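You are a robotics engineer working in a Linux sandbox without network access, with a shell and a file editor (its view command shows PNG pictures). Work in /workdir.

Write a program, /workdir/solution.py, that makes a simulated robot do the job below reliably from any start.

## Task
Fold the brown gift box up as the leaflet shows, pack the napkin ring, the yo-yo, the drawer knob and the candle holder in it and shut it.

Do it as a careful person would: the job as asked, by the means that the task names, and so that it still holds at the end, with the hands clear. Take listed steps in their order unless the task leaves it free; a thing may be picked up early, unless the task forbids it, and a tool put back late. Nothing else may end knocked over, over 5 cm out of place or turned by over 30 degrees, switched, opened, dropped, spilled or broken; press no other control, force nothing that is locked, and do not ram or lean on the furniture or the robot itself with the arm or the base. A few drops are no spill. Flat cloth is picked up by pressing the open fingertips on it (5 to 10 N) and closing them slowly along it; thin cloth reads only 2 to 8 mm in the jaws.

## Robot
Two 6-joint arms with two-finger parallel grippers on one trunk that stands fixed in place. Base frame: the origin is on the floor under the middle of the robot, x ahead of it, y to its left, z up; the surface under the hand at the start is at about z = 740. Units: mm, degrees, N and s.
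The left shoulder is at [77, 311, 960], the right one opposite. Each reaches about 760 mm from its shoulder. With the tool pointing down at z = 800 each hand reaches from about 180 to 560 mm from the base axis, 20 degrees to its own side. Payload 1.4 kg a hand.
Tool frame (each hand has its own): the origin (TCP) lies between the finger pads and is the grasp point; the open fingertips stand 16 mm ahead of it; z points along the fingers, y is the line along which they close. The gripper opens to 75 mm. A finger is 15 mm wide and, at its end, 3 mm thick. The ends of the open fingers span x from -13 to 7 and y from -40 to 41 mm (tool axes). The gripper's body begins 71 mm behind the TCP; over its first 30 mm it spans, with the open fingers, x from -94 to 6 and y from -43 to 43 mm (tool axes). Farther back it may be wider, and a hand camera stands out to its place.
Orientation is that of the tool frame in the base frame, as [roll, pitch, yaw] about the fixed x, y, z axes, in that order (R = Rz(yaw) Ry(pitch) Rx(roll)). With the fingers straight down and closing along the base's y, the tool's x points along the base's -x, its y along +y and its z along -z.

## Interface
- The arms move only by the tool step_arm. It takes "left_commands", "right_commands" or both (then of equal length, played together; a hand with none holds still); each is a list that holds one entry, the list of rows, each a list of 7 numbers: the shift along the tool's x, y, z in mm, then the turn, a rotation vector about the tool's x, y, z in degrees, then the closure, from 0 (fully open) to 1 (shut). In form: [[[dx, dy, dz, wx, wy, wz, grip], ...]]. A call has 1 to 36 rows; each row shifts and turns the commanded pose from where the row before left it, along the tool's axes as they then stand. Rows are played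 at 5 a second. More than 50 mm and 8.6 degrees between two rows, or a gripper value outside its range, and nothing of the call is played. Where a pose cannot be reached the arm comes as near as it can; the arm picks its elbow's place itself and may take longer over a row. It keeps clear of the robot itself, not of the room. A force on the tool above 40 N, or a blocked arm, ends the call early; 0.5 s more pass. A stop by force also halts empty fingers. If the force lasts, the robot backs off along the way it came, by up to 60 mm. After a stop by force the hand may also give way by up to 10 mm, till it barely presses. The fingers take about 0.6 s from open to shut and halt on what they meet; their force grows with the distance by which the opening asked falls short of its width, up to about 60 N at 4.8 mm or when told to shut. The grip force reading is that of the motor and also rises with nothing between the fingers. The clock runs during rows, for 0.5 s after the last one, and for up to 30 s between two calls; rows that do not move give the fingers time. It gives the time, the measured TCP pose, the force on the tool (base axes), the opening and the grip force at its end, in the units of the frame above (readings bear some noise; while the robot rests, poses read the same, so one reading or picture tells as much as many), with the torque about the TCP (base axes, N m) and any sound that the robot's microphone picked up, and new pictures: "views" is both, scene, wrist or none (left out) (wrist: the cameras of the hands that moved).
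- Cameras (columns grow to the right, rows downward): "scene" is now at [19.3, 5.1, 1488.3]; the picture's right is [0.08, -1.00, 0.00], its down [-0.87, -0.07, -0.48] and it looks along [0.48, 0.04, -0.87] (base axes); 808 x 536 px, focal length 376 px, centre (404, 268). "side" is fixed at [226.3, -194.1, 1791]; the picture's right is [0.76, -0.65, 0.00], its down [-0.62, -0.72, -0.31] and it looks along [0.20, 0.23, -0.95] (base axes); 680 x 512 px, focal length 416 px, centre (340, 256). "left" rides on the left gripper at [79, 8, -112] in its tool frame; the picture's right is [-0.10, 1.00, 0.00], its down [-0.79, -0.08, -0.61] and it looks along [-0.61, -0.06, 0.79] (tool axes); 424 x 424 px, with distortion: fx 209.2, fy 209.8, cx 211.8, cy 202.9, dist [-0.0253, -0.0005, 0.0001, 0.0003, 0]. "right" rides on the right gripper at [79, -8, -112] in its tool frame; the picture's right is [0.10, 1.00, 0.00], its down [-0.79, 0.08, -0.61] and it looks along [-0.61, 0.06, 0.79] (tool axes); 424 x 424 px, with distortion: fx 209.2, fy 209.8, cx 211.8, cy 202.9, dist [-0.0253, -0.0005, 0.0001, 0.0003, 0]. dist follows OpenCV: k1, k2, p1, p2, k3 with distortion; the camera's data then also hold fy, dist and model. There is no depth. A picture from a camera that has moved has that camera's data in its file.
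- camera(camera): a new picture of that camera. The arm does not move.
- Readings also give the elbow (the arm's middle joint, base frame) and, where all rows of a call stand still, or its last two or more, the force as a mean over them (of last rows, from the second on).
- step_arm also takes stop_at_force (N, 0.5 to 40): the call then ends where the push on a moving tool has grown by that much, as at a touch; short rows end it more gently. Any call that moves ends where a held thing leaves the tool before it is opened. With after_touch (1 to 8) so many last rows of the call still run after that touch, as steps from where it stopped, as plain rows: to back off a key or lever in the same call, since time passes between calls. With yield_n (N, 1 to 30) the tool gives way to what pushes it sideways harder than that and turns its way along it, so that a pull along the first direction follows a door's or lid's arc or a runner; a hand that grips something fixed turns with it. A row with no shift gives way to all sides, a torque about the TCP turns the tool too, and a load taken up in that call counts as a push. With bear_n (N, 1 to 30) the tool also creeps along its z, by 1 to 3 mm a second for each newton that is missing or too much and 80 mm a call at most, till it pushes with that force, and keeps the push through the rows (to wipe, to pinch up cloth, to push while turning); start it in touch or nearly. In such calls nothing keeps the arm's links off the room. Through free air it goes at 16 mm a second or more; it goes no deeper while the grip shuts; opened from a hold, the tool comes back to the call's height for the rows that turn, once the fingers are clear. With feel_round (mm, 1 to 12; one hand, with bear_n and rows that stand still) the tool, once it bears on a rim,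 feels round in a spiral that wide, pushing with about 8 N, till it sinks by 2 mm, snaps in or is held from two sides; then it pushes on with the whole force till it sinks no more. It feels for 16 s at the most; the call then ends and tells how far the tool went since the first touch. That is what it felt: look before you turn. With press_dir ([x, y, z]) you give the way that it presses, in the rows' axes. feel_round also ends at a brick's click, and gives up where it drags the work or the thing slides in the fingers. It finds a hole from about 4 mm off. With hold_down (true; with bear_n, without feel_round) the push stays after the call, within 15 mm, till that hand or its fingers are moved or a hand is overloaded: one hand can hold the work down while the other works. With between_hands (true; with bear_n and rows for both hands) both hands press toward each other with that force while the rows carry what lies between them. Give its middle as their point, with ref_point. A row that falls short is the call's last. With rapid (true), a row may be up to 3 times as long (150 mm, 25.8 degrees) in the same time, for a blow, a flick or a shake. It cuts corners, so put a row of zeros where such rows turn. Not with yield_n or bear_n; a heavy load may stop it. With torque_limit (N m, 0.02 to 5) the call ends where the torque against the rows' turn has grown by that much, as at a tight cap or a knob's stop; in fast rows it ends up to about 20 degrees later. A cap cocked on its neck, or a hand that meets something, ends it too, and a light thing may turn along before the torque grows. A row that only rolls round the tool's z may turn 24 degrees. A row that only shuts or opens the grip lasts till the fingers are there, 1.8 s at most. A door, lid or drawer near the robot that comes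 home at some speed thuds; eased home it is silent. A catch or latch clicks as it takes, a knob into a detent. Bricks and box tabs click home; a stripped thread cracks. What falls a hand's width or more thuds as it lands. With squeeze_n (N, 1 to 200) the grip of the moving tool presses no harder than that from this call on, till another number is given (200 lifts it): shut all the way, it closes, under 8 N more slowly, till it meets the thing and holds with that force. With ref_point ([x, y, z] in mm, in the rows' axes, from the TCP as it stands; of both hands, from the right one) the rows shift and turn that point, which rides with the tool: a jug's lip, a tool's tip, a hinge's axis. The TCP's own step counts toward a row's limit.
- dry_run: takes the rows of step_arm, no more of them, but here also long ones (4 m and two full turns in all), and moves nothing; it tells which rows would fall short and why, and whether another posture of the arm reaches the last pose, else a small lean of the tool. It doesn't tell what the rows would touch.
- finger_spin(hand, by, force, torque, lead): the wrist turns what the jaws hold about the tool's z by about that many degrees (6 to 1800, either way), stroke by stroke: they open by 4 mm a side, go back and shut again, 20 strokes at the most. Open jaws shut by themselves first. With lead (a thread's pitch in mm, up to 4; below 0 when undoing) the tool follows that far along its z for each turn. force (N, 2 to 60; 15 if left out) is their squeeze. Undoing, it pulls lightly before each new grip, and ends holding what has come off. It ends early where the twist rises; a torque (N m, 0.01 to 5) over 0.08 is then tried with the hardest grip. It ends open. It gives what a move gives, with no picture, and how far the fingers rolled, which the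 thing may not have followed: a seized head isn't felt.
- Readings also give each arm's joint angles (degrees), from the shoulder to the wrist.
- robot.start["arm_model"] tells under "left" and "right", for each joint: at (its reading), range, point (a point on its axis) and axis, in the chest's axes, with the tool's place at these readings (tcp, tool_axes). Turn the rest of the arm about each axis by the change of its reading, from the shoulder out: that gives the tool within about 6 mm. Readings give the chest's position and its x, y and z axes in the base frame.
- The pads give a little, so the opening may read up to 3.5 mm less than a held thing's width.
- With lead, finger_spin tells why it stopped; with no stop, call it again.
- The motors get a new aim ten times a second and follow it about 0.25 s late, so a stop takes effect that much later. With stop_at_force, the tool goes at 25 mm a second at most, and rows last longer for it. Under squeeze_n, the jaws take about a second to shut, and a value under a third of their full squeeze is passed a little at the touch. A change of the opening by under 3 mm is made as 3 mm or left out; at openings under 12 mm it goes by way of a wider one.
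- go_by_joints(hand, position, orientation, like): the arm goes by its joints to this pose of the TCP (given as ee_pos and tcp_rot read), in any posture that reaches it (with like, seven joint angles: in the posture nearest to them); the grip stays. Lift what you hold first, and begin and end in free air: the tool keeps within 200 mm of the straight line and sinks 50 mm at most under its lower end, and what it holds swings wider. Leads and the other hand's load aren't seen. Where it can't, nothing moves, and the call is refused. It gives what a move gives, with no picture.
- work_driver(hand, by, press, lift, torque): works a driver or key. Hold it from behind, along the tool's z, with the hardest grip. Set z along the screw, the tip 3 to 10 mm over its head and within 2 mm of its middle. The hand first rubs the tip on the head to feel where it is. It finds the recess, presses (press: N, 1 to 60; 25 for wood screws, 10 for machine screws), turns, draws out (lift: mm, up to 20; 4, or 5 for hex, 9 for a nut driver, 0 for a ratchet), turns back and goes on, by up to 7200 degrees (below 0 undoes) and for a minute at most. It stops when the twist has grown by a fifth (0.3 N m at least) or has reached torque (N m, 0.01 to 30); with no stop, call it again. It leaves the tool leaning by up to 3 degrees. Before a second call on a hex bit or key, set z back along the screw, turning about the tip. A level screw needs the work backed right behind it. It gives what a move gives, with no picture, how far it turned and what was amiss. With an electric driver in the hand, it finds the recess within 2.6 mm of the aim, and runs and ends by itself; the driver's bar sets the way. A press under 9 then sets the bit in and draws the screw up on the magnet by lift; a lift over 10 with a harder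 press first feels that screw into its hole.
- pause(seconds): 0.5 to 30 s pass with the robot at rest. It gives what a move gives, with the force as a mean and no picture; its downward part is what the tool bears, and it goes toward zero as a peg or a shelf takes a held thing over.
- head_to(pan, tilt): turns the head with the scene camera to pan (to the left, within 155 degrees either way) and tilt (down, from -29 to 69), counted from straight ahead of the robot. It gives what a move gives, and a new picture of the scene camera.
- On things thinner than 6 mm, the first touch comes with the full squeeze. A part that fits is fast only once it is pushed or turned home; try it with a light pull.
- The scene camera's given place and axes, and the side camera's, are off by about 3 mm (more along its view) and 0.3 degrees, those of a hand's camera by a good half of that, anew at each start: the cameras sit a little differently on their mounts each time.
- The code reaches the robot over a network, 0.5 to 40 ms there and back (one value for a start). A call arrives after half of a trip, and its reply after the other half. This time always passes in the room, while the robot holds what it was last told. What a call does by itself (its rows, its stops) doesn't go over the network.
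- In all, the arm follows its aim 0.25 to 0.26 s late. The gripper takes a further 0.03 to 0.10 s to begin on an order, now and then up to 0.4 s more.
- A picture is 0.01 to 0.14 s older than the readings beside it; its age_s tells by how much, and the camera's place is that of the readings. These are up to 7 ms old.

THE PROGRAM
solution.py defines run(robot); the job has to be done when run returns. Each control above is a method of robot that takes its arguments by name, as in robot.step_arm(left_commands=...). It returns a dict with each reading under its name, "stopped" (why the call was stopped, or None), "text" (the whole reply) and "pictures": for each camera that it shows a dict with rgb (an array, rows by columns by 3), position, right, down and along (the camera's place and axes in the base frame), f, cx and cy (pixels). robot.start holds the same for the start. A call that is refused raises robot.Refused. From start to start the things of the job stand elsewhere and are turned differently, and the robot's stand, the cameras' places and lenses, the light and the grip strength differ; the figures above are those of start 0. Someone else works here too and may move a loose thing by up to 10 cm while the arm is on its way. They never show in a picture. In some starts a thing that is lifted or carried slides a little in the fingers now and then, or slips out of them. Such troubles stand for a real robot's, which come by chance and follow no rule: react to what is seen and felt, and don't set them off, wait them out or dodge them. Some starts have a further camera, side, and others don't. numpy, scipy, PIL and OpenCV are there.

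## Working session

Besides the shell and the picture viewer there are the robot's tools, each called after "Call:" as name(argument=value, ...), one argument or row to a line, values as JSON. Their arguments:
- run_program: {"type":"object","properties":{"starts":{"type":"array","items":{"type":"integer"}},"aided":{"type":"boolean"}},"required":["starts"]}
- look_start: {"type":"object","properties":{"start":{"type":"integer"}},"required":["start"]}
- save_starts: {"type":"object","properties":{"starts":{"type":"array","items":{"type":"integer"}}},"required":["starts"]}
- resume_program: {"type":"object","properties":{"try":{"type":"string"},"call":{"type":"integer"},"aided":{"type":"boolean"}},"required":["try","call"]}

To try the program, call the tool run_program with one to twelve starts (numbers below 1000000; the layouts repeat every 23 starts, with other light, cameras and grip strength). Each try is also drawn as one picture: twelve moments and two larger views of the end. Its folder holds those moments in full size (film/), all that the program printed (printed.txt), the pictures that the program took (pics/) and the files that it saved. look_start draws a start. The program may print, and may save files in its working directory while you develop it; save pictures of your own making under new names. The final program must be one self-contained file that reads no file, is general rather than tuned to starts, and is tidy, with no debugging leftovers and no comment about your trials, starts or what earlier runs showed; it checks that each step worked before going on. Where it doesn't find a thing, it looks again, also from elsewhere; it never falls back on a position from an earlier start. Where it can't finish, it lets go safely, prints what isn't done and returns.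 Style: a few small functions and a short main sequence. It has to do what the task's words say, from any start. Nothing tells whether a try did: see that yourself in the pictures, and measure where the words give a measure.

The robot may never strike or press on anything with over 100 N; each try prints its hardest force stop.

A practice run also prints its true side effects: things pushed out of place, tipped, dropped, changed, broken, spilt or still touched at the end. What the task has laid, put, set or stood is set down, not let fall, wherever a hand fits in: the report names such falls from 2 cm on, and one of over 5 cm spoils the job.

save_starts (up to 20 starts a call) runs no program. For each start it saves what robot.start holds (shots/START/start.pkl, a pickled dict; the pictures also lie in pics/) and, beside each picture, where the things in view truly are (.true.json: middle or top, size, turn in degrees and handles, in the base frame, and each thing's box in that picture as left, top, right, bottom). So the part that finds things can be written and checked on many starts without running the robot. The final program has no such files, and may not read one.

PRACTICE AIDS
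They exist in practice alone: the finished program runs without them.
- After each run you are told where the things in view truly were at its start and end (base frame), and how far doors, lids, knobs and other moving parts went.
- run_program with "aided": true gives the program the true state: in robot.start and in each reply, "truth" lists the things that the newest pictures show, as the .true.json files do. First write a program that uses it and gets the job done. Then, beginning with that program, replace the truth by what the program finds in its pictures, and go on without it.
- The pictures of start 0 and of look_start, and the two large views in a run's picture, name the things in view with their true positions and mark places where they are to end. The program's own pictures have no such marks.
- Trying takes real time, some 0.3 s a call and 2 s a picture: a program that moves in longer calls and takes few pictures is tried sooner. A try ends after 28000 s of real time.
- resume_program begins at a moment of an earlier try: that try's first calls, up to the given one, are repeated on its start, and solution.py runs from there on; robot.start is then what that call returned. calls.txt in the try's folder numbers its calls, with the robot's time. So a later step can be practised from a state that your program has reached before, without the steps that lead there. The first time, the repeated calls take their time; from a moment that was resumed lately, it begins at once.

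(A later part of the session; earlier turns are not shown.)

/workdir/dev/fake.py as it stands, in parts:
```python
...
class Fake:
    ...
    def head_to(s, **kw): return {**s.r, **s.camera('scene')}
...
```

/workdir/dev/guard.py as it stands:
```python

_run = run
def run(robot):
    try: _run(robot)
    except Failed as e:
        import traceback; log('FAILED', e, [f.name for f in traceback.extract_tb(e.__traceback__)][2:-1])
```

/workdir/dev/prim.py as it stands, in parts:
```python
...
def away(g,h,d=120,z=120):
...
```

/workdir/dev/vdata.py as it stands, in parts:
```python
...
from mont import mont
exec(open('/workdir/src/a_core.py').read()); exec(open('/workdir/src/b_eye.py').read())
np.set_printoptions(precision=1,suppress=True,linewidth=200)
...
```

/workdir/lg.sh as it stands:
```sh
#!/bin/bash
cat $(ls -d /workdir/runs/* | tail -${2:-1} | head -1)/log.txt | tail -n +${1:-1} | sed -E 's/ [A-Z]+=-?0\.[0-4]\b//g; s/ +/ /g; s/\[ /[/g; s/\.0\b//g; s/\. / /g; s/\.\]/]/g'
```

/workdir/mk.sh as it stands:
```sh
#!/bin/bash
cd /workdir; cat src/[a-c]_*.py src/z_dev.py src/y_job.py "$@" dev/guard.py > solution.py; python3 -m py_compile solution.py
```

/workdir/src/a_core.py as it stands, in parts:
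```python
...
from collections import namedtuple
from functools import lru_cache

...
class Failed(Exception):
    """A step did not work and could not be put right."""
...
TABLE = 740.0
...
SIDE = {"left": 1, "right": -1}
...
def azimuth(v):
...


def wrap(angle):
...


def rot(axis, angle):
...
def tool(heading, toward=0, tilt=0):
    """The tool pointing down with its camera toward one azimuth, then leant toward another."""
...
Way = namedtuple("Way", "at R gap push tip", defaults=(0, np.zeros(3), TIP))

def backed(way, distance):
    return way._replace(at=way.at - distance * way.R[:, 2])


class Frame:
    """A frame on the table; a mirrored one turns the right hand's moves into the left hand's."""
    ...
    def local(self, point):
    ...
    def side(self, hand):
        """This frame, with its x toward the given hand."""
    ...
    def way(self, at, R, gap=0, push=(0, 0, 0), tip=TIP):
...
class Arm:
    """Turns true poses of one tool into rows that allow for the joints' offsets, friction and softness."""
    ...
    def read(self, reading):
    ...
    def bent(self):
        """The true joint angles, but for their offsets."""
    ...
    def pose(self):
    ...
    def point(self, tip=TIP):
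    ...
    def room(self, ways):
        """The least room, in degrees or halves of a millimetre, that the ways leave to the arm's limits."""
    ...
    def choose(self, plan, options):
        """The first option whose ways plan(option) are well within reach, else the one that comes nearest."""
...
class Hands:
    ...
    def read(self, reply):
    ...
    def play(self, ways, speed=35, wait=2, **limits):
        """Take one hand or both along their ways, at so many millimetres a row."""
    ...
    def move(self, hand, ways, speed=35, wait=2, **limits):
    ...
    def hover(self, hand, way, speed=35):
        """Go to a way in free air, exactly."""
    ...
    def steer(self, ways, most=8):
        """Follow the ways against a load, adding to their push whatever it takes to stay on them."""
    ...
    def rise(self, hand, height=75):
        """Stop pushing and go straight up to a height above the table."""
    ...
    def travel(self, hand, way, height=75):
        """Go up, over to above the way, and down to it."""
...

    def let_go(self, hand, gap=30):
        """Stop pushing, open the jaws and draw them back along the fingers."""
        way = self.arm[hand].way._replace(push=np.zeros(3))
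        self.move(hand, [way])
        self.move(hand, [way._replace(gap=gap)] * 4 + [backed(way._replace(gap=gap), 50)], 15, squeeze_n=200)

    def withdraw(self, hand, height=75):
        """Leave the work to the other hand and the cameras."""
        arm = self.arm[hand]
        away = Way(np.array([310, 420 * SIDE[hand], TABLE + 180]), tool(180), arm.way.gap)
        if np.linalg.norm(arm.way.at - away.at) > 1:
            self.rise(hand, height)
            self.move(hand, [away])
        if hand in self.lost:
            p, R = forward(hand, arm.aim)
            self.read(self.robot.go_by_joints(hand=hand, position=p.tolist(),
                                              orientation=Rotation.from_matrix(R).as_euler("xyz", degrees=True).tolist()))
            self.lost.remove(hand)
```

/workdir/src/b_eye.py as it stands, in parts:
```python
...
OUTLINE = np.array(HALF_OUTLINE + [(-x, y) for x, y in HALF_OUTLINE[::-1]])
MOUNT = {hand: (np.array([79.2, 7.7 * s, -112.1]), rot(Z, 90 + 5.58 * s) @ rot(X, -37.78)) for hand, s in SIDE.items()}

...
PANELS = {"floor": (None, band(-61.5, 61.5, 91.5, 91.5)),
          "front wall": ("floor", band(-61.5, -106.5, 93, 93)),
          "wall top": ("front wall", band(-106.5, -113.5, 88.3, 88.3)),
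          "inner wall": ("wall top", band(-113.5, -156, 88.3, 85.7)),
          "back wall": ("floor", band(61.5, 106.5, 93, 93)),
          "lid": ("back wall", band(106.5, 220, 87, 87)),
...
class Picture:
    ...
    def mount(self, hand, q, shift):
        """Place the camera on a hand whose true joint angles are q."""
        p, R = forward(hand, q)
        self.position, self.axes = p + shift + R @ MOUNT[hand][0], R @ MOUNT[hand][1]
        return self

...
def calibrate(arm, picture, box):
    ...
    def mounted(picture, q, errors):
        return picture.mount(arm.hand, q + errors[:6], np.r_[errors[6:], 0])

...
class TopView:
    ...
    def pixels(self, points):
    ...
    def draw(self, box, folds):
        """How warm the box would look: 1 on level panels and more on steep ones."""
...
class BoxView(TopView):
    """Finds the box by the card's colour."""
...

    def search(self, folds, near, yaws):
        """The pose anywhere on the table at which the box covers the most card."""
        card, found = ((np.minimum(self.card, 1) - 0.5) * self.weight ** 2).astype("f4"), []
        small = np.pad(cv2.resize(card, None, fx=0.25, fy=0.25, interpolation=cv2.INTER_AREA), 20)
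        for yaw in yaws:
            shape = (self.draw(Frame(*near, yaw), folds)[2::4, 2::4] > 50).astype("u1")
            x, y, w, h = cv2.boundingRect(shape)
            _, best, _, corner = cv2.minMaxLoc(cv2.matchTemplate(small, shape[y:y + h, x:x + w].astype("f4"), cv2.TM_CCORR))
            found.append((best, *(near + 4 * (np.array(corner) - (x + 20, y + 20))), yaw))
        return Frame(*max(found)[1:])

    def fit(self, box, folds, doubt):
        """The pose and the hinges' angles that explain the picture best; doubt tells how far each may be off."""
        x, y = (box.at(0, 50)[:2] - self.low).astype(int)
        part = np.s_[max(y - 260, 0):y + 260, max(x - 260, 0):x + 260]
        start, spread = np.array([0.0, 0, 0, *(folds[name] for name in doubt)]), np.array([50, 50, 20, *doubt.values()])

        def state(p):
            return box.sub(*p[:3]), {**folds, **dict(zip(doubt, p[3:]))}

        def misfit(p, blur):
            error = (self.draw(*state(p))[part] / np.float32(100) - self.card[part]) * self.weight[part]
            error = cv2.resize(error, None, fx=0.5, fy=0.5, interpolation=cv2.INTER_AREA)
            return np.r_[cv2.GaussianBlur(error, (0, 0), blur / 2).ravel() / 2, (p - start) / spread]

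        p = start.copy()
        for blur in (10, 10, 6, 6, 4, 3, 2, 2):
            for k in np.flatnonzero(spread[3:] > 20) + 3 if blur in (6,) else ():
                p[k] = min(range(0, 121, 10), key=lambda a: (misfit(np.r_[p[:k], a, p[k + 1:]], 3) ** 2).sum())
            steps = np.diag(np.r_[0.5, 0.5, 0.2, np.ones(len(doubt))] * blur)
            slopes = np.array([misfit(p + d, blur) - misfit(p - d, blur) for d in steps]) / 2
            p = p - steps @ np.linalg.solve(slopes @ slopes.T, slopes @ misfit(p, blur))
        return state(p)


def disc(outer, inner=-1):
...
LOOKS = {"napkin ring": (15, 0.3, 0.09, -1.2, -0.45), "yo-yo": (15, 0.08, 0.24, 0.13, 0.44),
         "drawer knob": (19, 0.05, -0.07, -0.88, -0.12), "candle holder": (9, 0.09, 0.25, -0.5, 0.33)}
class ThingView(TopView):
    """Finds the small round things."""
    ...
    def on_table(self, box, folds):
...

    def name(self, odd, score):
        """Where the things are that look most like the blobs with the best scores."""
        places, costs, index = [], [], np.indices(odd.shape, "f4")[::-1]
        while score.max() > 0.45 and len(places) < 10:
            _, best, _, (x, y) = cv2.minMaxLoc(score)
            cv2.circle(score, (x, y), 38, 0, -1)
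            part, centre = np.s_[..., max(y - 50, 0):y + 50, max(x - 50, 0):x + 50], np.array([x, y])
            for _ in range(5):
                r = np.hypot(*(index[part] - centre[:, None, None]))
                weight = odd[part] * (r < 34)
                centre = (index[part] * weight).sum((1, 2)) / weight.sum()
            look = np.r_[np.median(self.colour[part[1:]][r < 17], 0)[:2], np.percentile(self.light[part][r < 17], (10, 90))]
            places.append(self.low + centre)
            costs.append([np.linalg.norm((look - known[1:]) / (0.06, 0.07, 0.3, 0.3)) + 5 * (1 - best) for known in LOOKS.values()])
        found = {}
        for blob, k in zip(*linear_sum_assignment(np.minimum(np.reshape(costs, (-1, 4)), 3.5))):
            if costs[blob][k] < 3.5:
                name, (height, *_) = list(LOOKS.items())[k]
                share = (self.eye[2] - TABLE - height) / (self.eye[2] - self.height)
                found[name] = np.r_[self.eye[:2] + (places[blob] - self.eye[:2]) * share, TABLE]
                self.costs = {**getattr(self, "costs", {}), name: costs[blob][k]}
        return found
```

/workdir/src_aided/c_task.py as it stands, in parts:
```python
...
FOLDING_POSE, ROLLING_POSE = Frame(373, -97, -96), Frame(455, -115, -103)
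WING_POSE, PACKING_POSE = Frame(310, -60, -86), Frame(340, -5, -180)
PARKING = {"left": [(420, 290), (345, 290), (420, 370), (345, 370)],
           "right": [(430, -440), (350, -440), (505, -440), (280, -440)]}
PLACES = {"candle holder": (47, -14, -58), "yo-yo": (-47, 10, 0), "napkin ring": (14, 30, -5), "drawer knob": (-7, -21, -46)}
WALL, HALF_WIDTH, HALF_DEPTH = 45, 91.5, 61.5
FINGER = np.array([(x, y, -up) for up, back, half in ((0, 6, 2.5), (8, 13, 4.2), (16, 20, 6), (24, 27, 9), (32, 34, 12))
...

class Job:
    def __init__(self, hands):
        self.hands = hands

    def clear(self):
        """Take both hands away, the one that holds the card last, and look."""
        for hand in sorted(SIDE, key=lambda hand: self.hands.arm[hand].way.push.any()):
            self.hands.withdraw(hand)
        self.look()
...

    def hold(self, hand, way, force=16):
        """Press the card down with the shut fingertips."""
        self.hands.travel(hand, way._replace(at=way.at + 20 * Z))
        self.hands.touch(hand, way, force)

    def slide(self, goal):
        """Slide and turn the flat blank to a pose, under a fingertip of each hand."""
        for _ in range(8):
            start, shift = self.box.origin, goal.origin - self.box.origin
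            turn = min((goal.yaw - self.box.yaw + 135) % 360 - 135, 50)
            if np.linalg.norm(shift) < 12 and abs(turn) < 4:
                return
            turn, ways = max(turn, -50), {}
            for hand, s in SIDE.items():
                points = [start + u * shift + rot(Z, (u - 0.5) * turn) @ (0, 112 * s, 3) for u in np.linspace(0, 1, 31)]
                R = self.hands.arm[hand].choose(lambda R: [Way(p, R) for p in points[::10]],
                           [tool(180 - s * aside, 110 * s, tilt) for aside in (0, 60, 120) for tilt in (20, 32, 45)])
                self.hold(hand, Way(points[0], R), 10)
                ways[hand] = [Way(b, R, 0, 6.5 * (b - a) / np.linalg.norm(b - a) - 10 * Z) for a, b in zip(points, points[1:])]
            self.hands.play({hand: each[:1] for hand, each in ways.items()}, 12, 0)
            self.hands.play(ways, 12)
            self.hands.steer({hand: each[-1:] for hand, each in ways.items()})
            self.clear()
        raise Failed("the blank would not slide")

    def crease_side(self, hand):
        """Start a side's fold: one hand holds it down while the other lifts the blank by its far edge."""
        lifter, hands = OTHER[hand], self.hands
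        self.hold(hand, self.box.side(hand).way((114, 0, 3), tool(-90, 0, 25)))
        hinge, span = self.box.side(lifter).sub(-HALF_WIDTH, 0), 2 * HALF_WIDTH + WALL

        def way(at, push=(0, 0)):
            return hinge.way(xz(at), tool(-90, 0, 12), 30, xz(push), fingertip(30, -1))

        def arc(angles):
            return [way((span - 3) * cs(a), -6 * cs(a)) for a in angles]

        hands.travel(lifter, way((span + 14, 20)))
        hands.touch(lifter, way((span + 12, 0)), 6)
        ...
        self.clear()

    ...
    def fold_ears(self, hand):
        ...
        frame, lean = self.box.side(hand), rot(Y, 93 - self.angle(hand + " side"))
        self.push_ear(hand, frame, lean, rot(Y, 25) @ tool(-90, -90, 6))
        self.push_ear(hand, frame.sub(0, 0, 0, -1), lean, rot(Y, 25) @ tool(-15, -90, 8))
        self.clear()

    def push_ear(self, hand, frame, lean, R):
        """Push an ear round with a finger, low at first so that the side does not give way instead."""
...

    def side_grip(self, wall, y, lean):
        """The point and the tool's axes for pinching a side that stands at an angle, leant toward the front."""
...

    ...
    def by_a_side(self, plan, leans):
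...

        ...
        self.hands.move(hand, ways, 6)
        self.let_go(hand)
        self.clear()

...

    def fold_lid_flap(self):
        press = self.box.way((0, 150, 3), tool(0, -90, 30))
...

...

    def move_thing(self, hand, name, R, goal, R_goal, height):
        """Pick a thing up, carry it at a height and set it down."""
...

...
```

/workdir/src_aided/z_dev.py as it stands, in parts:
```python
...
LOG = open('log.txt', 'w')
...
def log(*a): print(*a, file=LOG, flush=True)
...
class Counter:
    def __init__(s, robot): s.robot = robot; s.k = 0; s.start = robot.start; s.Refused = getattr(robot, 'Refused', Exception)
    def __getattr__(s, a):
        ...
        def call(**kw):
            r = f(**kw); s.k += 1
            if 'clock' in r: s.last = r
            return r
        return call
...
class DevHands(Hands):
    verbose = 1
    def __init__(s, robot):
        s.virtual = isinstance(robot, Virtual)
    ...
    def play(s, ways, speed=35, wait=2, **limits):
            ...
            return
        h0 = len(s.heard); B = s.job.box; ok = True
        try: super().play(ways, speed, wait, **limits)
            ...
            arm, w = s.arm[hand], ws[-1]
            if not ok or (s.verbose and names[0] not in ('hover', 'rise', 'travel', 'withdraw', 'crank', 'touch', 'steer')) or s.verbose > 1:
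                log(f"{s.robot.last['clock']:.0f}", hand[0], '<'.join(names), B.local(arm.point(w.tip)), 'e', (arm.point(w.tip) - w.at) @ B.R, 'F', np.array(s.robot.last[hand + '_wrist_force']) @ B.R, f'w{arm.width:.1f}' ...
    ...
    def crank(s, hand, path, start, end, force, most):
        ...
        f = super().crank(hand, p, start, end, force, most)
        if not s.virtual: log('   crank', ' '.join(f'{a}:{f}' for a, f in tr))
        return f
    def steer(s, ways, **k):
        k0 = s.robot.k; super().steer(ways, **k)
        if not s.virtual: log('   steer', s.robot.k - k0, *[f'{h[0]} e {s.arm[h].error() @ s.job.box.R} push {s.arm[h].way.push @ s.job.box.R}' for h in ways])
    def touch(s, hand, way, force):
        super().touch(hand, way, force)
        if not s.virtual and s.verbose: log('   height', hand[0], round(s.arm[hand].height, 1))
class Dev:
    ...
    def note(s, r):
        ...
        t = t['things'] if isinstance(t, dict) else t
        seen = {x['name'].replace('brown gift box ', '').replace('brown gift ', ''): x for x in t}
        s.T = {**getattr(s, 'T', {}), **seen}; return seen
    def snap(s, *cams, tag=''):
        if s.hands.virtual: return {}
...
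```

```bash
cd /workdir && python3 - <<'E'
def sub(f,*pairs):
    s=open(f).read()
    for a,b in pairs:
        assert a in s,(f,a); s=s.replace(a,b)
    open(f,'w').write(s)
sub('src/b_eye.py',
("p + shift + R @ MOUNT","p + np.r_[shift[:2], 0] + R @ MOUNT"),("np.r_[errors[6:], 0])","errors[6:])"))
open('src/b_eye.py','a').write('''

class Scene:
    """What the cameras have shown of the box and of the things."""

    def __init__(self, hands):
        self.hands, self.box, self.things, self.table = hands, None, {}, None
        self.folds, self.loose = dict.fromkeys(list(PANELS)[1:], 0), set()

    def picture(self, camera):
        picture = Picture(self.hands.robot.camera(camera=camera)["pictures"][camera])
        if camera in SIDE:
            arm = self.hands.arm[camera]
            picture.mount(camera, arm.bent() + arm.offset, arm.shift)
        return picture

    def look(self, expected=()):
        """Take the hands away and see where everything is; the hinges that were worked should be at these angles."""
        self.hands.clear()
        self.folds.update(expected)
        self.loose.update(expected)
        doubt = {name: 100 if name in expected else 4 for name in PANELS if name in self.loose}
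        for pan, tilt in GAZES:
            picture = self.picture("scene")
            agreement, box, folds = BoxView(picture).find(self.box, self.folds, doubt)
            if agreement > 0.75:
                self.box, self.folds, self.table = box, folds, ThingView(picture)
                self.things = self.table.on_table(box, folds)
                return
            self.hands.robot.head_to(pan=pan, tilt=tilt)
        raise Failed("the box is not to be seen")

    def find(self, name):
        """Where a thing lies on the table; the hands' cameras look where the head's cannot."""
        for x, y in ((255, 200), (255, 450), (430, 420)):
            for hand in SIDE:
                if name not in self.things:
                    self.hands.move(hand, [Way(np.array([x, y * SIDE[hand], TABLE + 180]), tool(180), 75)])
                    for camera in (hand, "scene"):
                        self.things = {**ThingView(self.picture(camera)).on_table(self.box, self.folds), **self.things}
                    self.hands.withdraw(hand)
        if name not in self.things:
            raise Failed(f"the {name} is not to be seen")
        return self.things[name]
''')
sub('src/b_eye.py',
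('''    def fit(self, box, folds, doubt):''','''    def find(self, box, folds, doubt):
        """The agreement, pose and folds of the box: near where it was last seen, else anywhere."""
        fits = [self.fit(box, folds, doubt)] if box else []
        if not fits or self.agreement(*fits[0]) < 0.93:
            fits.append(self.fit(self.search(folds), folds, doubt))
        return max(((self.agreement(*fit), *fit) for fit in fits), key=lambda each: each[0])

    def fit(self, box, folds, doubt):'''),
("def search(self, folds, near, yaws):","def search(self, folds):"),
('''        for yaw in yaws:
            shape = (self.draw(Frame(*near, yaw), folds)[2::4, 2::4] > 50).astype("u1")''','''        near = np.array([400, -50])
        for yaw in range(0, 360, 5):
            shape = (self.draw(Frame(*near, yaw), folds)[2::4, 2::4] > 50).astype("u1")'''),
("MOUNT = {","GAZES = [(-15, 58), (10, 58), (-3, 64)]\nMOUNT = {"))
sub('src/a_core.py',
('''            self.lost.remove(hand)''','''            self.lost.remove(hand)

    def clear(self):
        """Take both hands away, the one that holds the card last."""
        for hand in sorted(SIDE, key=lambda hand: self.arm[hand].way.push.any()):
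            self.withdraw(hand)

    def recover(self):
        """After a mishap: let go of whatever is held, back off and take the hands away."""
        for _ in range(3):
            with suppress(Failed):
                for hand, arm in self.arm.items():
                    if arm.point()[2] < TABLE + 100:
                        self.let_go(hand, np.clip(arm.width + 12, 15, 75))
                return self.clear()
        raise Failed("the hands cannot get clear")'''),
("from functools","from contextlib import suppress\nfrom functools"))

s=open('src/c_task.py').read()
s=s.replace('''PARKING = {"left": [(420, 290), (345, 290), (420, 370), (345, 370)],
           "right": [(430, -440), (350, -440), (505, -440), (280, -440)]}
PLACES = {"candle holder": (47, -14, -58), "yo-yo": (-47, 10, 0), "napkin ring": (14, 30, -5), "drawer knob": (-7, -21, -46)}
''','''WORK_STRIP = (-420, 240)  # the folding needs the table between these y
PARKING = {"left": [(x, y) for y in (285, 380) for x in (430, 350, 270)], "right": [(x, -445) for x in (430, 350, 510, 270)]}
PLACES = {"napkin ring": (11, -17, -54), "yo-yo": (46, 26, 46), "drawer knob": (-44, -21, -62), "candle holder": (-24, 26, -56)}
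LOCKED = {"front wall": 89, "wall top": 85, "inner wall": 94, "left side": 89, "right side": 89,
          "left front ear": 90, "right front ear": 90}
''')
s=s.replace('''def backed(way, distance):
    return way._replace(at=way.at - distance * way.R[:, 2])


''','''def grasp(place, height, R, gap=0):
    """The way that has the middle of the jaws at a height over a place."""
    return Way(place + height * Z, R, gap, tip=np.zeros(3))


''')
a,b=s.index('class Job:'),s.index('    def hold(self')
s=s[:a]+'''class Job(Scene):
    def attempt(self, action, expected=()):
        """Do something, get clear if it goes wrong, and look at what came of it."""
        try:
            action()
        except Failed as trouble:
            print("Trouble:", trouble)
            self.hands.recover()
        self.look(expected)

    def fold(self, pose, action, expected, tries=3):
        """Work hinges, with the box near a pose, till they are seen to rest near the expected angles."""
        for _ in range(tries):
            self.bring(pose, 30)
            self.attempt(action, expected)
            if all(self.folds[name] > 0.75 * angle - 4 for name, angle in expected.items()):
                return
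        raise Failed(f"the {' and '.join(expected)} would not fold")

    def bring(self, pose, slack=12):
        """Clear the table round a pose and move the box there."""
        for _ in range(12):
            strays = [name for name, place in self.things.items() if WORK_STRIP[0] < place[1] < WORK_STRIP[1]]
            if strays:
                self.attempt(partial(self.park, strays[0]))
            elif np.linalg.norm(pose.origin - self.box.origin) < slack and abs(wrap(pose.yaw - self.box.yaw)) < slack / 3:
                return
            else:
                tray = min(self.folds["left side"], self.folds["right side"]) > 45
                self.attempt(partial(self.carry if tray else self.slide, pose))
        raise Failed("the box could not be brought where the hands can work it")

    def angle(self, side):
        return np.clip(self.folds[side], 65, 92)

    def calibrate(self):
        """Let each hand's camera see the flat blank, to learn where the hand truly is."""
        for hand, arm in self.hands.arm.items():
            for _ in range(3):
                box, views = self.box, list(arm.views)
                centre = Frame(*np.clip(box.origin[:2], (390, -150), (410, 80)), -90).side(hand)
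                for at, R in (((90, -80, 140), tool(-100, -30, 15)), ((100, -70, 90), tool(-70, 0, 25)),
                              ((70, -90, 70), tool(-110, -60, 5))):
                    self.hands.move(hand, [centre.way(at, R)])
                    self.calibrate_by(hand)
                self.look()
                if len(arm.views) > len(views) and np.linalg.norm(self.box.origin - box.origin) < 3:
                    break
                arm.views = views

    def calibrate_by(self, hand):
        return calibrate(self.hands.arm[hand], self.picture(hand), self.box)

'''+s[b:]
a,b=s.index('    def slide(self'),s.index('    def crease_side')
s=s[:a]+'''    def slide(self, goal):
        """Slide and turn the flat blank toward a pose, under a fingertip of each hand."""
        start, shift, ways = self.box.origin, goal.origin - self.box.origin, {}
        turn = np.clip((goal.yaw - self.box.yaw + 135) % 360 - 135, -50, 50)
        for hand, s in SIDE.items():
            points = [start + u * shift + rot(Z, (u - 0.5) * turn) @ (0, 112 * s, 3) for u in np.linspace(0, 1, 31)]
            R = self.hands.arm[hand].choose(lambda R: [Way(p, R) for p in points[::10]],
                       [tool(180 - s * aside, 110 * s, tilt) for aside in (0, 60, 120) for tilt in (20, 32, 45)])
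            self.hold(hand, Way(points[0], R), 10)
            ways[hand] = [Way(b, R, 0, 6.5 * (b - a) / np.linalg.norm(b - a) - 10 * Z) for a, b in zip(points, points[1:])]
        self.hands.play({hand: each[:1] for hand, each in ways.items()}, 12, 0)
        self.hands.play(ways, 12)
        self.hands.steer({hand: each[-1:] for hand, each in ways.items()})

'''+s[b:]
s=s.replace("        self.clear()\n","").replace("        self.clear()","")
import re
s=re.sub(r" +self\.peek\(.*\)\n","",s)
a,b=s.index('    def let_go(self'),s.index('    def side_grip')
s=s[:a]+s[b:]
s=s.replace("self.let_go(","self.hands.let_go(")
s=s.replace('''        self.push_ear(hand, frame, lean, rot(Y, 25) @ tool(-90, -90, 6))
        self.push_ear(hand, frame.sub(0, 0, 0, -1), lean, rot(Y, 25) @ tool(-15, -90, 8))
''','''        if self.folds[hand + " back ear"] < 70:
            self.push_ear(hand, frame, lean, rot(Y, 25) @ tool(-90, -90, 6))
        if self.folds[hand + " front ear"] < 70:
            self.push_ear(hand, frame.sub(0, 0, 0, -1), lean, rot(Y, 25) @ tool(-15, -90, 8))
''')
s=s[:s.index('    def move_thing')]+'''    def pick(self, hand, place, R):
        """Take the thing that the hand's camera shows near a place."""
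        hands = self.hands
        hands.travel(hand, grasp(np.maximum(place, (255, -np.inf, 0)), 75, R, 75), 100)
        seen = ThingView(self.picture(hand), place[:2] - 150, place[:2] + 150).on_table(self.box, self.folds)
        seen = [each for each in seen.values() if np.linalg.norm(each - place) < 25]
        if not seen:
            raise Failed("a thing is no longer where it was")
        hands.hover(hand, grasp(seen[0], 52, R, 75), 20)
        hands.hover(hand, grasp(seen[0], 22, R, 75), 15)
        hands.move(hand, [grasp(seen[0], 22, R)], wait=5, squeeze_n=30)
        if not 15 < hands.arm[hand].width < 60:
            raise Failed("the jaws missed a thing")

    def put(self, hand, place, R, height):
        """Set the held thing down from a height, and go back up."""
        hands = self.hands
        hands.hover(hand, grasp(place, height, R), 20)
        hands.hover(hand, grasp(place, 52, R), 10)
        hands.hover(hand, grasp(place, 25, R), 10)
        hands.move(hand, [grasp(place, 21, R)._replace(push=-2 * Z)], 5)
        hands.move(hand, [grasp(place, 21, R), grasp(place, 21, R, hands.arm[hand].width + 12)], wait=4, squeeze_n=200)
        hands.rise(hand, height)

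    def move_thing(self, hand, start, R, route, goal, R_goal, height):
        """Carry a thing low along a route, then at a height to its goal; if that fails, put it back."""
        self.pick(hand, start, R)
        try:
            route = [grasp(start, 64, R), *(grasp(place, 64, R_goal) for place in route)]
            self.hands.move(hand, [*route, grasp(route[-1].at, height - 64, route[-1].R)], 25, wait=0)
            self.put(hand, goal, R_goal, height)
        except Failed:
            if self.hands.arm[hand].width > 15 and self.hands.arm[hand].way.gap == 0:
                self.hands.rise(hand, 120)
                self.put(hand, start, R, 120)
            raise

    def park(self, name):
        """Move a thing out of the way of the folding, to where its hand can take it from straight above."""
        start = self.things[name]
        hand = "left" if start[1] > self.box.origin[1] else "right"
        goal = max((np.r_[spot, TABLE] for spot in PARKING[hand]), key=self.table.vacancy)

        def lean(place, tilt, turn):
            heading = azimuth((60, 300 * SIDE[hand]) - place[:2]) if tilt else 180 - SIDE[hand] * turn
            return tool(heading, heading, tilt)

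        def plan(option):
            return [grasp(place, z, lean(place, *option)) for place in (start, goal) for z in (22, 64, 100)]

        option = self.hands.arm[hand].choose(plan, [(0, 0), (0, 30), (0, -30), *((tilt, 0) for tilt in (10, 20, 30, 40, -15))])
        height = 64 if self.folds["left side"] < 45 else 115
        self.move_thing(hand, start, lean(start, *option), [], goal, lean(goal, *option), height)

    def pack(self, name):
        """Put a thing in its place in the box, going round the open lid."""
        start, (x, y, heading) = self.find(name), PLACES[name]
        hand = "left" if start[1] > self.box.origin[1] else "right"
        arm, R_goal = self.hands.arm[hand], self.box.R @ tool(heading)

        def plan(R):
            return [grasp(start, z, R) for z in (22, 100)]

        R = arm.choose(plan, [tool(180 - SIDE[hand] * turn) for turn in (0, 30, -30, 60)])
        if arm.room(plan(R)) < 4:
            return self.park(name)
        route = [(x, -125)] if hand == "left" else [(-150, min(self.box.local(start)[1], 330)), (-150, y)]
        self.move_thing(hand, start, R, [self.box.at(*each) for each in route], self.box.at(x, y, 3), R_goal, 87)

    # ------------------------------------------------------------ the leaflet's steps

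    def lay_out(self):
        self.hands.robot.head_to(*GAZES[-1])
        self.look()
        self.calibrate()
        for name in PLACES:
            self.find(name)
        self.bring(FOLDING_POSE)
        self.calibrate()

    def raise_sides(self):
        for hand in SIDE:
            self.fold(FOLDING_POSE, partial(self.crease_side, hand), {f"{hand} side": 11})
        for hand in SIDE:
            self.fold(FOLDING_POSE, partial(self.fold_side, hand), {f"{hand} side": 82})

    def turn_ears_in(self):
        for hand in SIDE:
            self.fold(FOLDING_POSE, partial(self.fold_ears, hand),
                      {f"{hand} side": 75, f"{hand} back ear": 86, f"{hand} front ear": 86})
        self.fold(FOLDING_POSE, partial(self.crease_end, 1), {"back wall": 17})

    def lock_front(self):
        self.bring(ROLLING_POSE)
        self.fold(ROLLING_POSE, partial(self.crease_end, -1), {"front wall": 21})
        self.folds.update(LOCKED)
        self.fold(ROLLING_POSE, self.roll_front, {"front wall": 89}, 1)
        self.folds.update(LOCKED)
        self.loose -= set(LOCKED)

    def fold_lid(self):
        self.bring(WING_POSE)
        for hand in SIDE:
            self.fold(WING_POSE, partial(self.fold_wing, hand), {f"{hand} wing": 100})
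        self.bring(PACKING_POSE)
        self.fold(PACKING_POSE, self.fold_lid_flap, {"flap": 55})

    def pack_things(self):
        for name in PLACES:
            for _ in range(5):
                self.attempt(partial(self.pack, name))
                if name not in self.things:
                    break
            else:
                raise Failed(f"the {name} could not be packed")

    def shut_lid(self):
        self.fold(PACKING_POSE, self.shut, {"back wall": 88, "lid": 92}, 2)
'''
s=s.replace("head_to(*GAZES[-1])","head_to(pan=GAZES[-1][0], tilt=GAZES[-1][1])")
open('src/c_task.py','w').write(s)
sub('src/a_core.py',("import lru_cache","import lru_cache, partial"))
sub('src/b_eye.py',('''    def name(self, odd, score):''','''    def vacancy(self, place):
        """How bare the table is round a place; all bare places are as good as each other."""
        x, y = np.round(self.pixels(place + 14 * Z)).astype(int)
        return -max((self.odd[y - 40:y + 41, x - 40:x + 41] * disc(40)).sum(), 0.03)

    def name(self, odd, score):'''))
E
cat > src/y_job.py <<'E'

class DevJob(Dev, Job):
    STEPS = ['lay_out', 'raise_sides', 'turn_ears_in', 'lock_front', 'fold_lid', 'pack_things', 'shut_lid']
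    def __init__(s, robot):
        Job.__init__(s, DevHands(robot)); s.hands.job = s; s.T = {}; s.bias = None
    def picture(s, camera):
        p = Job.picture(s, camera); r = s.hands.robot.reply
        s.seen = s.note(r); pickle.dump({**r, 'mount': (p.position, p.axes)}, open(f'snap{s.n:03d}_{camera}.pkl', 'wb')); s.n += 1
        return p
    def look(s, expected=()):
        Job.look(s, expected); T = s.seen; b = T.get('box'); out = [f'#{s.n - 1}', np.r_[s.box.origin[:2], s.box.yaw]]
        if b:
            e = np.r_[s.box.origin[:2] - b['centre'][:2], wrap(s.box.yaw - b['yaw'])]
            if s.bias is None: s.bias = e; out.append('bias')
            else: e = e - s.bias
            out.append('(%.1f %.1f %.1f)' % tuple(e) + (f" TILT {b['tilt']}" if b['tilt'] > 1 else ''))
        for n, a in s.folds.items():
            t = T.get(n, {}).get('now')
            if n in expected or (t is not None and abs(t - a) > 9): out.append(f"{ab(n)}={a:.0f}" + (f"/{t:.0f}" if t is not None else ''))
        for n in LOOKS:
            if n in s.things and n in T and np.linalg.norm(s.things[n][:2] - T[n]['centre'][:2]) > 16: out.append(f"!{ab(n)} {s.things[n][:2]}/{T[n]['centre']}")
            if n in T and T[n]['tilt'] > 10: out.append(f"{ab(n)} tilt {T[n]['tilt']}")
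        out.append('[' + ' '.join(ab(n) for n in s.things) + ']')
        log('  ', *out)
    def attempt(s, action, expected=()):
        f = getattr(action, 'func', action); s.hands.quiet = f.__name__ not in getattr(s, 'loud', ())
        log(f"{s.hands.robot.last['clock']:.0f}s c{s.hands.robot.k}", f.__name__, *[a for a in getattr(action, 'args', ()) if not isinstance(a, Frame)]); LOG.flush()
        s.save(f'c{s.hands.robot.k}')
        def act():
            try: action()
            except Failed as e: log('   TROUBLE', e); raise
        Job.attempt(s, act, expected)
    def calibrate_by(s, hand):
        m = Job.calibrate_by(s, hand); a = s.hands.arm[hand]; s.cal = getattr(s, 'cal', []) + [int(m)]
        if len(s.cal) == 3: log('   calib', hand[0], s.cal, np.round(a.offset, 1).tolist(), a.shift); s.cal = []
    def pick(s, hand, place, R):
        Job.pick(s, hand, place, R); a = s.hands.arm[hand]
        t = min((np.array(s.T[n]['centre'][:2]) for n in LOOKS if n in s.T), key=lambda c: np.linalg.norm(c - place[:2]), default=None)
        log('   picked', hand[0], a.way.at[:2], 'true', t, f'tilt {np.degrees(np.arccos(min(1, -R[2, 2]))):.0f} w{a.width:.0f}')
    def script(s, frm=None, to=None):
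        for n in s.STEPS[s.STEPS.index(frm) + 1 if frm else 0:s.STEPS.index(to) + 1 if to else None]:
            getattr(s, n)(); s.mark(n)
E
python3 - <<'E'
s=open('/workdir/src/z_dev.py').read()
s=s.replace("            if 'clock' in r: s.last = r\n","            s.reply = r\n            if 'clock' in r: s.last = r\n")
s=s.replace("s.start = robot.start; s.Refused","s.start = s.last = robot.start; s.Refused")
s=s.replace("    verbose = 1\n","    verbose = 1; quiet = True\n")
s=s.replace("B = s.job.box; ok","B = s.job.box or FOLDING_POSE; ok")
s=s.replace("if not ok or (s.verbose and names[0]","if not ok or (not s.quiet and names[0]").replace(" or s.verbose > 1:",":")
s=s.replace("if not s.virtual: log('   crank'","if not s.quiet: log('   crank'").replace("if not s.virtual: log('   steer'","if not s.quiet: log('   steer'")
s=s.replace("if not s.virtual and s.verbose: log('   height', hand[0], round(s.arm[hand].height, 1))","if not s.quiet: log('   height', hand[0], round(s.arm[hand].shift[2], 1))")
s=s[:s.index("    def snap(s")]+'''    def snap(s, *cams):
        for c in cams:
            s.picture(c); log(f'   #{s.n - 1}', ' '.join(f"{ab(n)}={t['now']:.0f}" for n, t in sorted(s.seen.items()) if 'now' in t and abs(t['now']) > 1.5))
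    def mark(s, name):
        log('MARK', name, 'call', s.hands.robot.k); s.save(name)
    def save(s, name):
        pickle.dump({'job': {k: v for k, v in s.__dict__.items() if k not in ('hands', 'robot', 'box', 'table', 'empty')}, 'box': (*s.box.origin[:2], s.box.yaw), 'k': s.hands.robot.k,
                     'arms': {h: {**a.__dict__, 'way': tuple(a.way), 'views': []} for h, a in s.hands.arm.items()}}, open(f'mark_{name}.pkl', 'wb'))
    def load(s, run, name):
        d = pickle.load(open(glob.glob(f'/workdir/runs/{run}*/mark_{name}.pkl')[0], 'rb'))
        s.__dict__.update(d['job']); s.box = Frame(*d['box']); s.n = 0; s.hands.robot.k = d['k']; s.hands.arm = {}; s.hands.heard = ''; s.hands.lost = set(); s.hands.robot.last = {'clock': 0}
        for h, a in d['arms'].items():
            s.hands.arm[h] = Arm.__new__(Arm); s.hands.arm[h].__dict__.update({**a, 'way': Way(*a['way'])})
ab = lambda n: ''.join(w[0] for w in n.split()).upper() if n != 'lid' else 'LID'
'''
s=s.replace("seen = {x['name'].replace('brown gift box ', '').replace('brown gift ', ''): x for x in t}","seen = {x['name'].replace('brown gift box ', '').replace('brown gift ', '').replace('lid wing', 'wing').replace('lid flap', 'flap'): x for x in t}")
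open('/workdir/src/z_dev.py','w').write(s)
E
cat > dev/f1.py <<'E'
def run(robot):
    j = DevJob(robot); j.loud = ('shut', 'roll_front'); j.script()
E
./mk.sh dev/f1.py; python3 -m pyflakes solution.py 2>&1 | head; grep -n "Refused" solution.py
```

```text
python3.13: No module named pyflakes
1130:    def __init__(s, robot): s.robot = robot; s.k = 0; s.start = s.last = robot.start; s.Refused = getattr(robot, 'Refused', Exception)
```

Call:
run_program(
  starts=[2],
  aided=true,
)

```text
start 2: the program ran to its end; ended at 712 s after 354 calls; force stops 0; side effects: none; picture: runs/076_start2/film.png
truly, at the start (base frame, mm): brown gift box middle [397.0, -61.0, 741.0], turned -101.0 degrees; napkin ring middle [423.0, 174.0, 754.0], turned -96.0 degrees; brown gift box inside top [399.0, -61.0, 743.0], turned -101.0 degrees; yo-yo middle [515.0, 100.0, 754.0], turned -94.0 degrees; drawer knob middle [543.0, -315.0, 753.0], turned -135.0 degrees; candle holder middle [448.0, -270.0, 753.0], turned 28.0 degrees; brown gift box left front ear middle [334.0, 67.0, 741.0], turned to -0.0 degrees (shut 90.0, open 0.0)
truly, at the end (base frame, mm): brown gift box middle [452.0, -103.0, 741.0], turned -103.0 degrees; napkin ring middle [438.0, 279.0, 754.0], turned -97.0 degrees; brown gift box inside top [453.0, -103.0, 743.0], turned -103.0 degrees; yo-yo middle [363.0, 281.0, 754.0], turned -73.0 degrees; drawer knob middle [408.0, -456.0, 753.0], turned -134.0 degrees; candle holder middle [322.0, -450.0, 753.0], turned 29.0 degrees; brown gift box right side middle [430.0, -198.0, 763.0], turned to 75.1 degrees (shut 90.0, open 0.0); brown gift box right front ear middle [375.0, -157.0, 771.0], turned to 82.4 degrees (shut 90.0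, open 0.0); brown gift box right back ear middle [492.0, -187.0, 770.0], turned to 89.6 degrees (shut 90.0, open 0.0); brown gift box inner wall middle [379.0, -86.0, 798.0], turned to 43.7 degrees (shut 90.0, open 0.0); brown gift box right lid wing middle [586.0, -240.0, 771.0], turned to 1.1 degrees (shut 90.0, open 0.0); brown gift box wall top middle [364.0, -82.0, 780.0], turned to 42.1 degrees (shut 90.0, open 0.0); brown gift box front wall middle [378.0, -86.0, 759.0], turned to 50.2 degrees (shut 90.0, open 0.0); brown gift box back wall middle [533.0, -122.0, 748.0], turned to 16.6 degrees (shut 90.0, open 0.0)
truly, parts that move: brown gift box left front ear turns from 90 (shut) to 0 (open) degrees: -0 at the start, -11.2 to 159.3 on the way, 84.1 at the end; brown gift box left side turns from 90 (shut) to 0 (open) degrees: 0 at the start, -0.1 to 139.9 on the way, 81.3 at the end; brown gift box right side turns from 90 (shut) to 0 (open) degrees: 0 at the start, -0.1 to 137.8 on the way, 75.1 at the end; brown gift box right front ear turns from 90 (shut) to 0 (open) degrees: -0 at the start, -6.5 to 156.6 on the way, 82.4 at the end; brown gift box right back ear turns from 90 (shut) to 0 (open) degrees: 0 at the start, -6.5 to 169 on the way, 89.6 at the end; brown gift box right lid wing turns from 90 (shut) to 0 (open) degrees: 0 at the start, 0 to 1.5 on the way, 1.1 at the end; brown gift box front wall turns from 90 (shut) to 0 (open) degrees: -0 at the start, -0 to 89.9 on the way, 50.2 at the end; brown gift box wall top turns from 90 (shut) to 0 (open) degrees: -0 at the start, -1.1 to 78.4 on the way, 42.1 at the end
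Trouble: an arm was stopped
```

```bash
cd /workdir && ./lg.sh
```

```text
 #0 [397 -56 259] bias (0.4 5.3 0.4) [DK CH NR Y]
 calib l [198, 176, 165] [-3, -1.5, 2.7, -0.6, -1.5, -8.1] [7 -14 0]
 #4 [397 -56 259] (-0.1 -0.2 0) [DK CH NR Y]
 calib r [188, 193, 86] [3, -1.4, 1.5, -1.2, 0.6, 4.4] [20 -10 0]
 #8 [397 -56 259] (-0.1 0 -0) [DK CH NR Y]
30s c22 park drawer knob
 picked r [560 -300] true [543 -315] tilt 0 w34
 #10 [397 -56 259] (0 -0 0.1) [CH NR DK Y]
59s c41 park candle holder
 picked r [459 -259] true [448 -270] tilt 0 w33
 hover error r [-1 -6 1]
 #12 [397 -56 259] (-0 0 0) [CH NR DK Y]
90s c62 park napkin ring
 picked l [419 184] true [423 174] tilt 0 w42
 #14 [398 -56 259] (0.1 0.1 0) [CH NR DK Y]
121s c84 park yo-yo
 picked l [517 116] true [515 100] tilt 10 w50
 #16 [397 -56 259] (-0.2 0 -0) [CH NR Y DK]
152s c104 slide
 #17 [372 -96 265] (-0.5 -0.4 -0.2) [CH NR Y DK]
 calib l [185, 147, 142] [-1.4, 0.5, -0.8, 1.3, -0.9, -6.5] [4 -2 1]
 #21 [372 -96 265] (-0.4 -0.3 -0.3) [CH NR Y DK]
 calib r [171, 171, 118] [-0.4, -1.7, 2.6, -2.3, 0, 1.2] [10 6 -1]
 #25 [372 -96 265] (-0.3 -0.4 -0.2) [CH NR Y DK]
MARK lay_out call 141
217s c141 crease_side left
 #26 [370 -95 264] (-0.5 0 -0.2) LS=19 [CH NR Y DK]
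258s c157 crease_side right
 #27 [370 -94 264] (-1.3 -0.7 -0.3) RS=16/11 [CH NR Y DK]
298s c173 fold_side left
 #28 [370 -94 264] (-1.5 -0.7 -0.4) LS=83 [CH NR DK Y]
347s c203 fold_side right
 #29 [370 -94 264] (-1 -0.5 -0.4) RS=76/75 [CH NR Y DK]
MARK raise_sides call 229
392s c229 fold_ears left
 #30 [367 -93 265] (-1.3 -0.3 0.1) LS=72 LBE=4 LFE=91/84 [CH NR Y DK]
446s c247 fold_ears left
 hover error l [4 -1 3]
 #31 [367 -93 265] (-1.3 -0.6 0.1) LS=70 LBE=85 LFE=89/84 [CH NR Y DK]
482s c260 fold_ears right
 #32 [368 -90 266] (-0.9 -1.2 -0) RS=66/64 RBE=3/4 RFE=87/83 [CH NR Y DK]
538s c279 fold_ears right
 #33 [368 -90 267] (-1.2 -0.4 0.3) RS=67/64 RBE=87/91 RFE=88/83 [CH NR Y DK]
575s c293 crease_end 1
 #34 [366 -88 266] (-0.5 0.1 -0.3) BW=18/18 [CH NR Y DK]
MARK turn_ears_in call 305
603s c305 carry
 #35 [451 -108 257] (1 0.6 -0.1) [CH NR Y DK]
625s c317 crease_end -1
 #36 [449 -104 258] (0.9 0.1 0) FW=22/22 [CH NR Y DK]
655s c330 roll_front
664 r pinch<hold_side [90 13 16] e [-2 -2 -1] F [-1 1 -0] w2.1 
666 r hold_side<roll_front [89 17 18] e [-2 2 1] F [2 -2 15] w2.1 
 hover error l [5 1 2]
674 l roll_front<act [-52 -153 7] e [3 -11 -5] F [-2 -5 2] w0 
681 l roll_front<act [-53 -51 87] e [2 5 3] F [-2 -5 1] w0 
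687 l roll_front<act [-53 -34 19] e [2 -0 -4] F [1 6 3] w52.6 
 TEXT ['roll_front', 'act'] ['stopped in row 4 (left hand): the held thing left the tool; the commanded pose is now the measured one']
689 l roll_front<act [-49 -44 19] e [6 -1 1] F [-1 -1 2] w20.1 STOP
 TROUBLE an arm was stopped
690 l let_go<recover [-49 -54 18] e [-1 0 -0] F [-3 -4 0] w20.2 
697 l let_go<recover [-63 -57 63] e [5 -3 -2] F [1 1 -1] w32.2 
698 r let_go<recover [90 15 16] e [-2 -0 0] F [2 -4 2] w2.1 
701 r let_go<recover [93 7 62] e [3 -0 -3] F [1 0 -1] w15.1 
 #37 [453 -98 257] (0.7 0 0.1) FW=51/50 WT=85/42 IW=94/44 [CH NR Y DK]
FAILED the front wall would not fold ['script', 'lock_front']
```

```bash
cd /workdir && grep -l calfit dev/*.py; python3 - <<'E'
import pickle
d=pickle.load(open('/workdir/dev/calfit.pkl','rb')); print(type(d),len(d)); 
x=d[0] if isinstance(d,list) else list(d.items())[0]; print(str(x)[:600])
E
cat $(grep -l calfit dev/*.py | tail -1) | head -40; grep -n "" runs/076_start2/calls.txt | sed -n '340,346p' | cut -c1-250
```

```text
dev/t6.py
dev/t7.py
dev/t8.py
<class 'list'> 96
('017_start3', 'left', 'free', array([29.74025819, 44.55737636, 81.78712006, 49.08146286, 91.55951738,
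       54.83315689]), array([-0.40676024,  0.61258097, -1.43619422,  2.56135011, -0.56056729,
       -0.00356309]), array([-1.,  1., -1., -1.,  1.,  1.]), array([-2.7,  1.5,  0.3]), array([[1403.4026792 ,   77.33489463, -257.29355361, -348.03352766,
        -777.35205155,   15.44781716],
       [  77.33489463, 1745.2725655 , 1555.51402021,  911.87209984,
         126.56534022,  -63.96077378],
       [-257.29355361, 1555.51402021, 1649.61802164, 1117.89630251,
         305.85864059, -198.32070
exec(open('dev/t6.py').read().split('out=[]')[0])
A=pickle.load(open('dev/calfit.pkl','rb'))
def gt(q):
    return np.array([np.sin(np.radians(q[1])),np.cos(np.radians(q[1]+q[2]-103.8)),np.cos(np.radians(q[1]+q[2]-90+q[3]))])
G=[(r,h) for r in ('017_start3','017_start17') for h in SIDE]
def pose(a,x,k,mode):
    run,H,tag,q,y,dr,F,I=a; z=x[12*k:12*k+12]; c=x[48:]
    d=z[:6]+grav(q)
    p,R=fk(H,q); 
    # gravity torque of the tool on J5, J6
    J=jac(H,q,np.array([-30,0,-110.])); tg=J[:3].T@[0,0,-10.]
    g=gt(q)
    if mode>=1: d=d+np.array([0,c[0]*g[0]+c[1]*g[1],c[2]*g[1],c[3]*tg[3],c[4]*tg[4],c[5]*tg[5]])
    if mode>=2: d=d+c[6:12]*dr
    if mode>=3: d=d+c[12:18]*np.tanh(tg/.1)
    p,R=fk(H,q+d); R1=R@rm(z[9:]); m=MOUNT[H][0]
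    return p+R@(m+z[6:9])-R1@m,R1,fk(H,q+d)
for mode in (0,1,2,3):
    use=[(a,G.index(a[:2])) for a in A if a[2]=='free']
    Ls=[np.linalg.cholesky(np.linalg.inv(np.linalg.inv(a[7])*.3+np.eye(6)*.1**2)).T for a,k in use]
    def res(x):
        o=[(ik(a[1],*pose(a,x,k,mode)[:2])[0]-a[3]-a[4])@L.T for (a,k),L in zip(use,Ls)]
        return np.concatenate(o+[x[:48]/np.tile(np.r_[[3]*6,[1]*3,[.15]*3],4),x[48:]/3])
    r=least_squares(res,np.zeros(66),loss='soft_l1',max_nfev=15); x=r.x
    print('mode',mode,r.cost,x[48:]); print(x[:48].reshape(4,12))
    E=np.array([(lambda P,Q:P[0]+P[1]@TIP-Q[0]-Q[1]@TIP)(pose(a,x,k,mode),fk(a[1],a[3]+a[4])) for a,k in use]); print('tip err med',np.median(abs(E),0))
    for k in range(4): print('touch z',np.array([(lambda P:P[0]+P[1]@TIP)(pose(a,x,k,mode)[2])[2]-740 for a in A if a[2]=='touch' and a[:2]==G[k] and a[6][2]>4.5]))
340:340 674.1 s step_arm
341:341 681.1 s step_arm
342:342 687.4 s step_arm
343:343 689.0 s step_arm
344:344 690.1 s step_arm
345:345 697.4 s step_arm
346:346 698.5 s step_arm
```

```bash
cd /workdir && cat > dev/f4.py <<'E'
def run(robot):
    j = DevJob(robot); H = j.hands; H.robot.head_to(pan=-3, tilt=64); j.look(); D = []
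    def shot(hand, tag):
        r = H.robot.camera(camera=hand); D.append((hand, tag, H.arm[hand].bent(), r['pictures'][hand]))
    for hand in SIDE:
        centre = Frame(*np.clip(j.box.origin[:2], (390, -150), (410, 80)), -90).side(hand)
        for at, R in (((90, -80, 140), tool(-100, -30, 15)), ((100, -70, 90), tool(-70, 0, 25)), ((70, -90, 70), tool(-110, -60, 5))):
            H.move(hand, [centre.way(at, R)]); shot(hand, 'cal')
        for at, R in (((100, 60, 100), tool(-60, 0, 40)), ((40, 60, 100), tool(-130, -90, 15)), ((60, -20, 100), tool(-10, -90, 20))):
            w = centre.way(at, R); log(hand, H.arm[hand].room([w])); H.move(hand, [w]); shot(hand, 'extra')
        F, P, Q = FOLDING_POSE.side(hand), PACKING_POSE, ROLLING_POSE
        V = [F.way((114, 0, 55), tool(-90, 0, 25)), F.way((140, 0, 55), tool(-90, 0, 40)), F.way((90, -80, 55), rot(Y, 25) @ tool(-90, -90, 6)), WING_POSE.side(hand).way((110, 160, 55), rot(Y, 44) @ tool(-90, -90, 18))]
        if hand == 'left': V += [Q.side(hand).sub(55, -HALF_DEPTH, -90).way((0, 0, 55), rot(X, -22) @ tool(90, 0, 5)), P.way((-18, -54, 60), tool(0, -85, 62))]
        else: V += [Q.way((55, -53, 55), tool(-90, 0, 25)), P.sub(15, HALF_DEPTH, 90).way((-60, 0, 70), tool(-90, 0, 10))]
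        V += [P.way((0, 0, 60), tool(-55))]
        for w in V: H.move(hand, [w._replace(at=w.at + 30 * Z), w]); shot(hand, 'val')
        H.withdraw(hand)
    pickle.dump((D, (*j.box.origin[:2], j.box.yaw), j.T['box']), open('cal.pkl', 'wb'))
E
./mk.sh dev/f4.py
```

```text
(no output)
```

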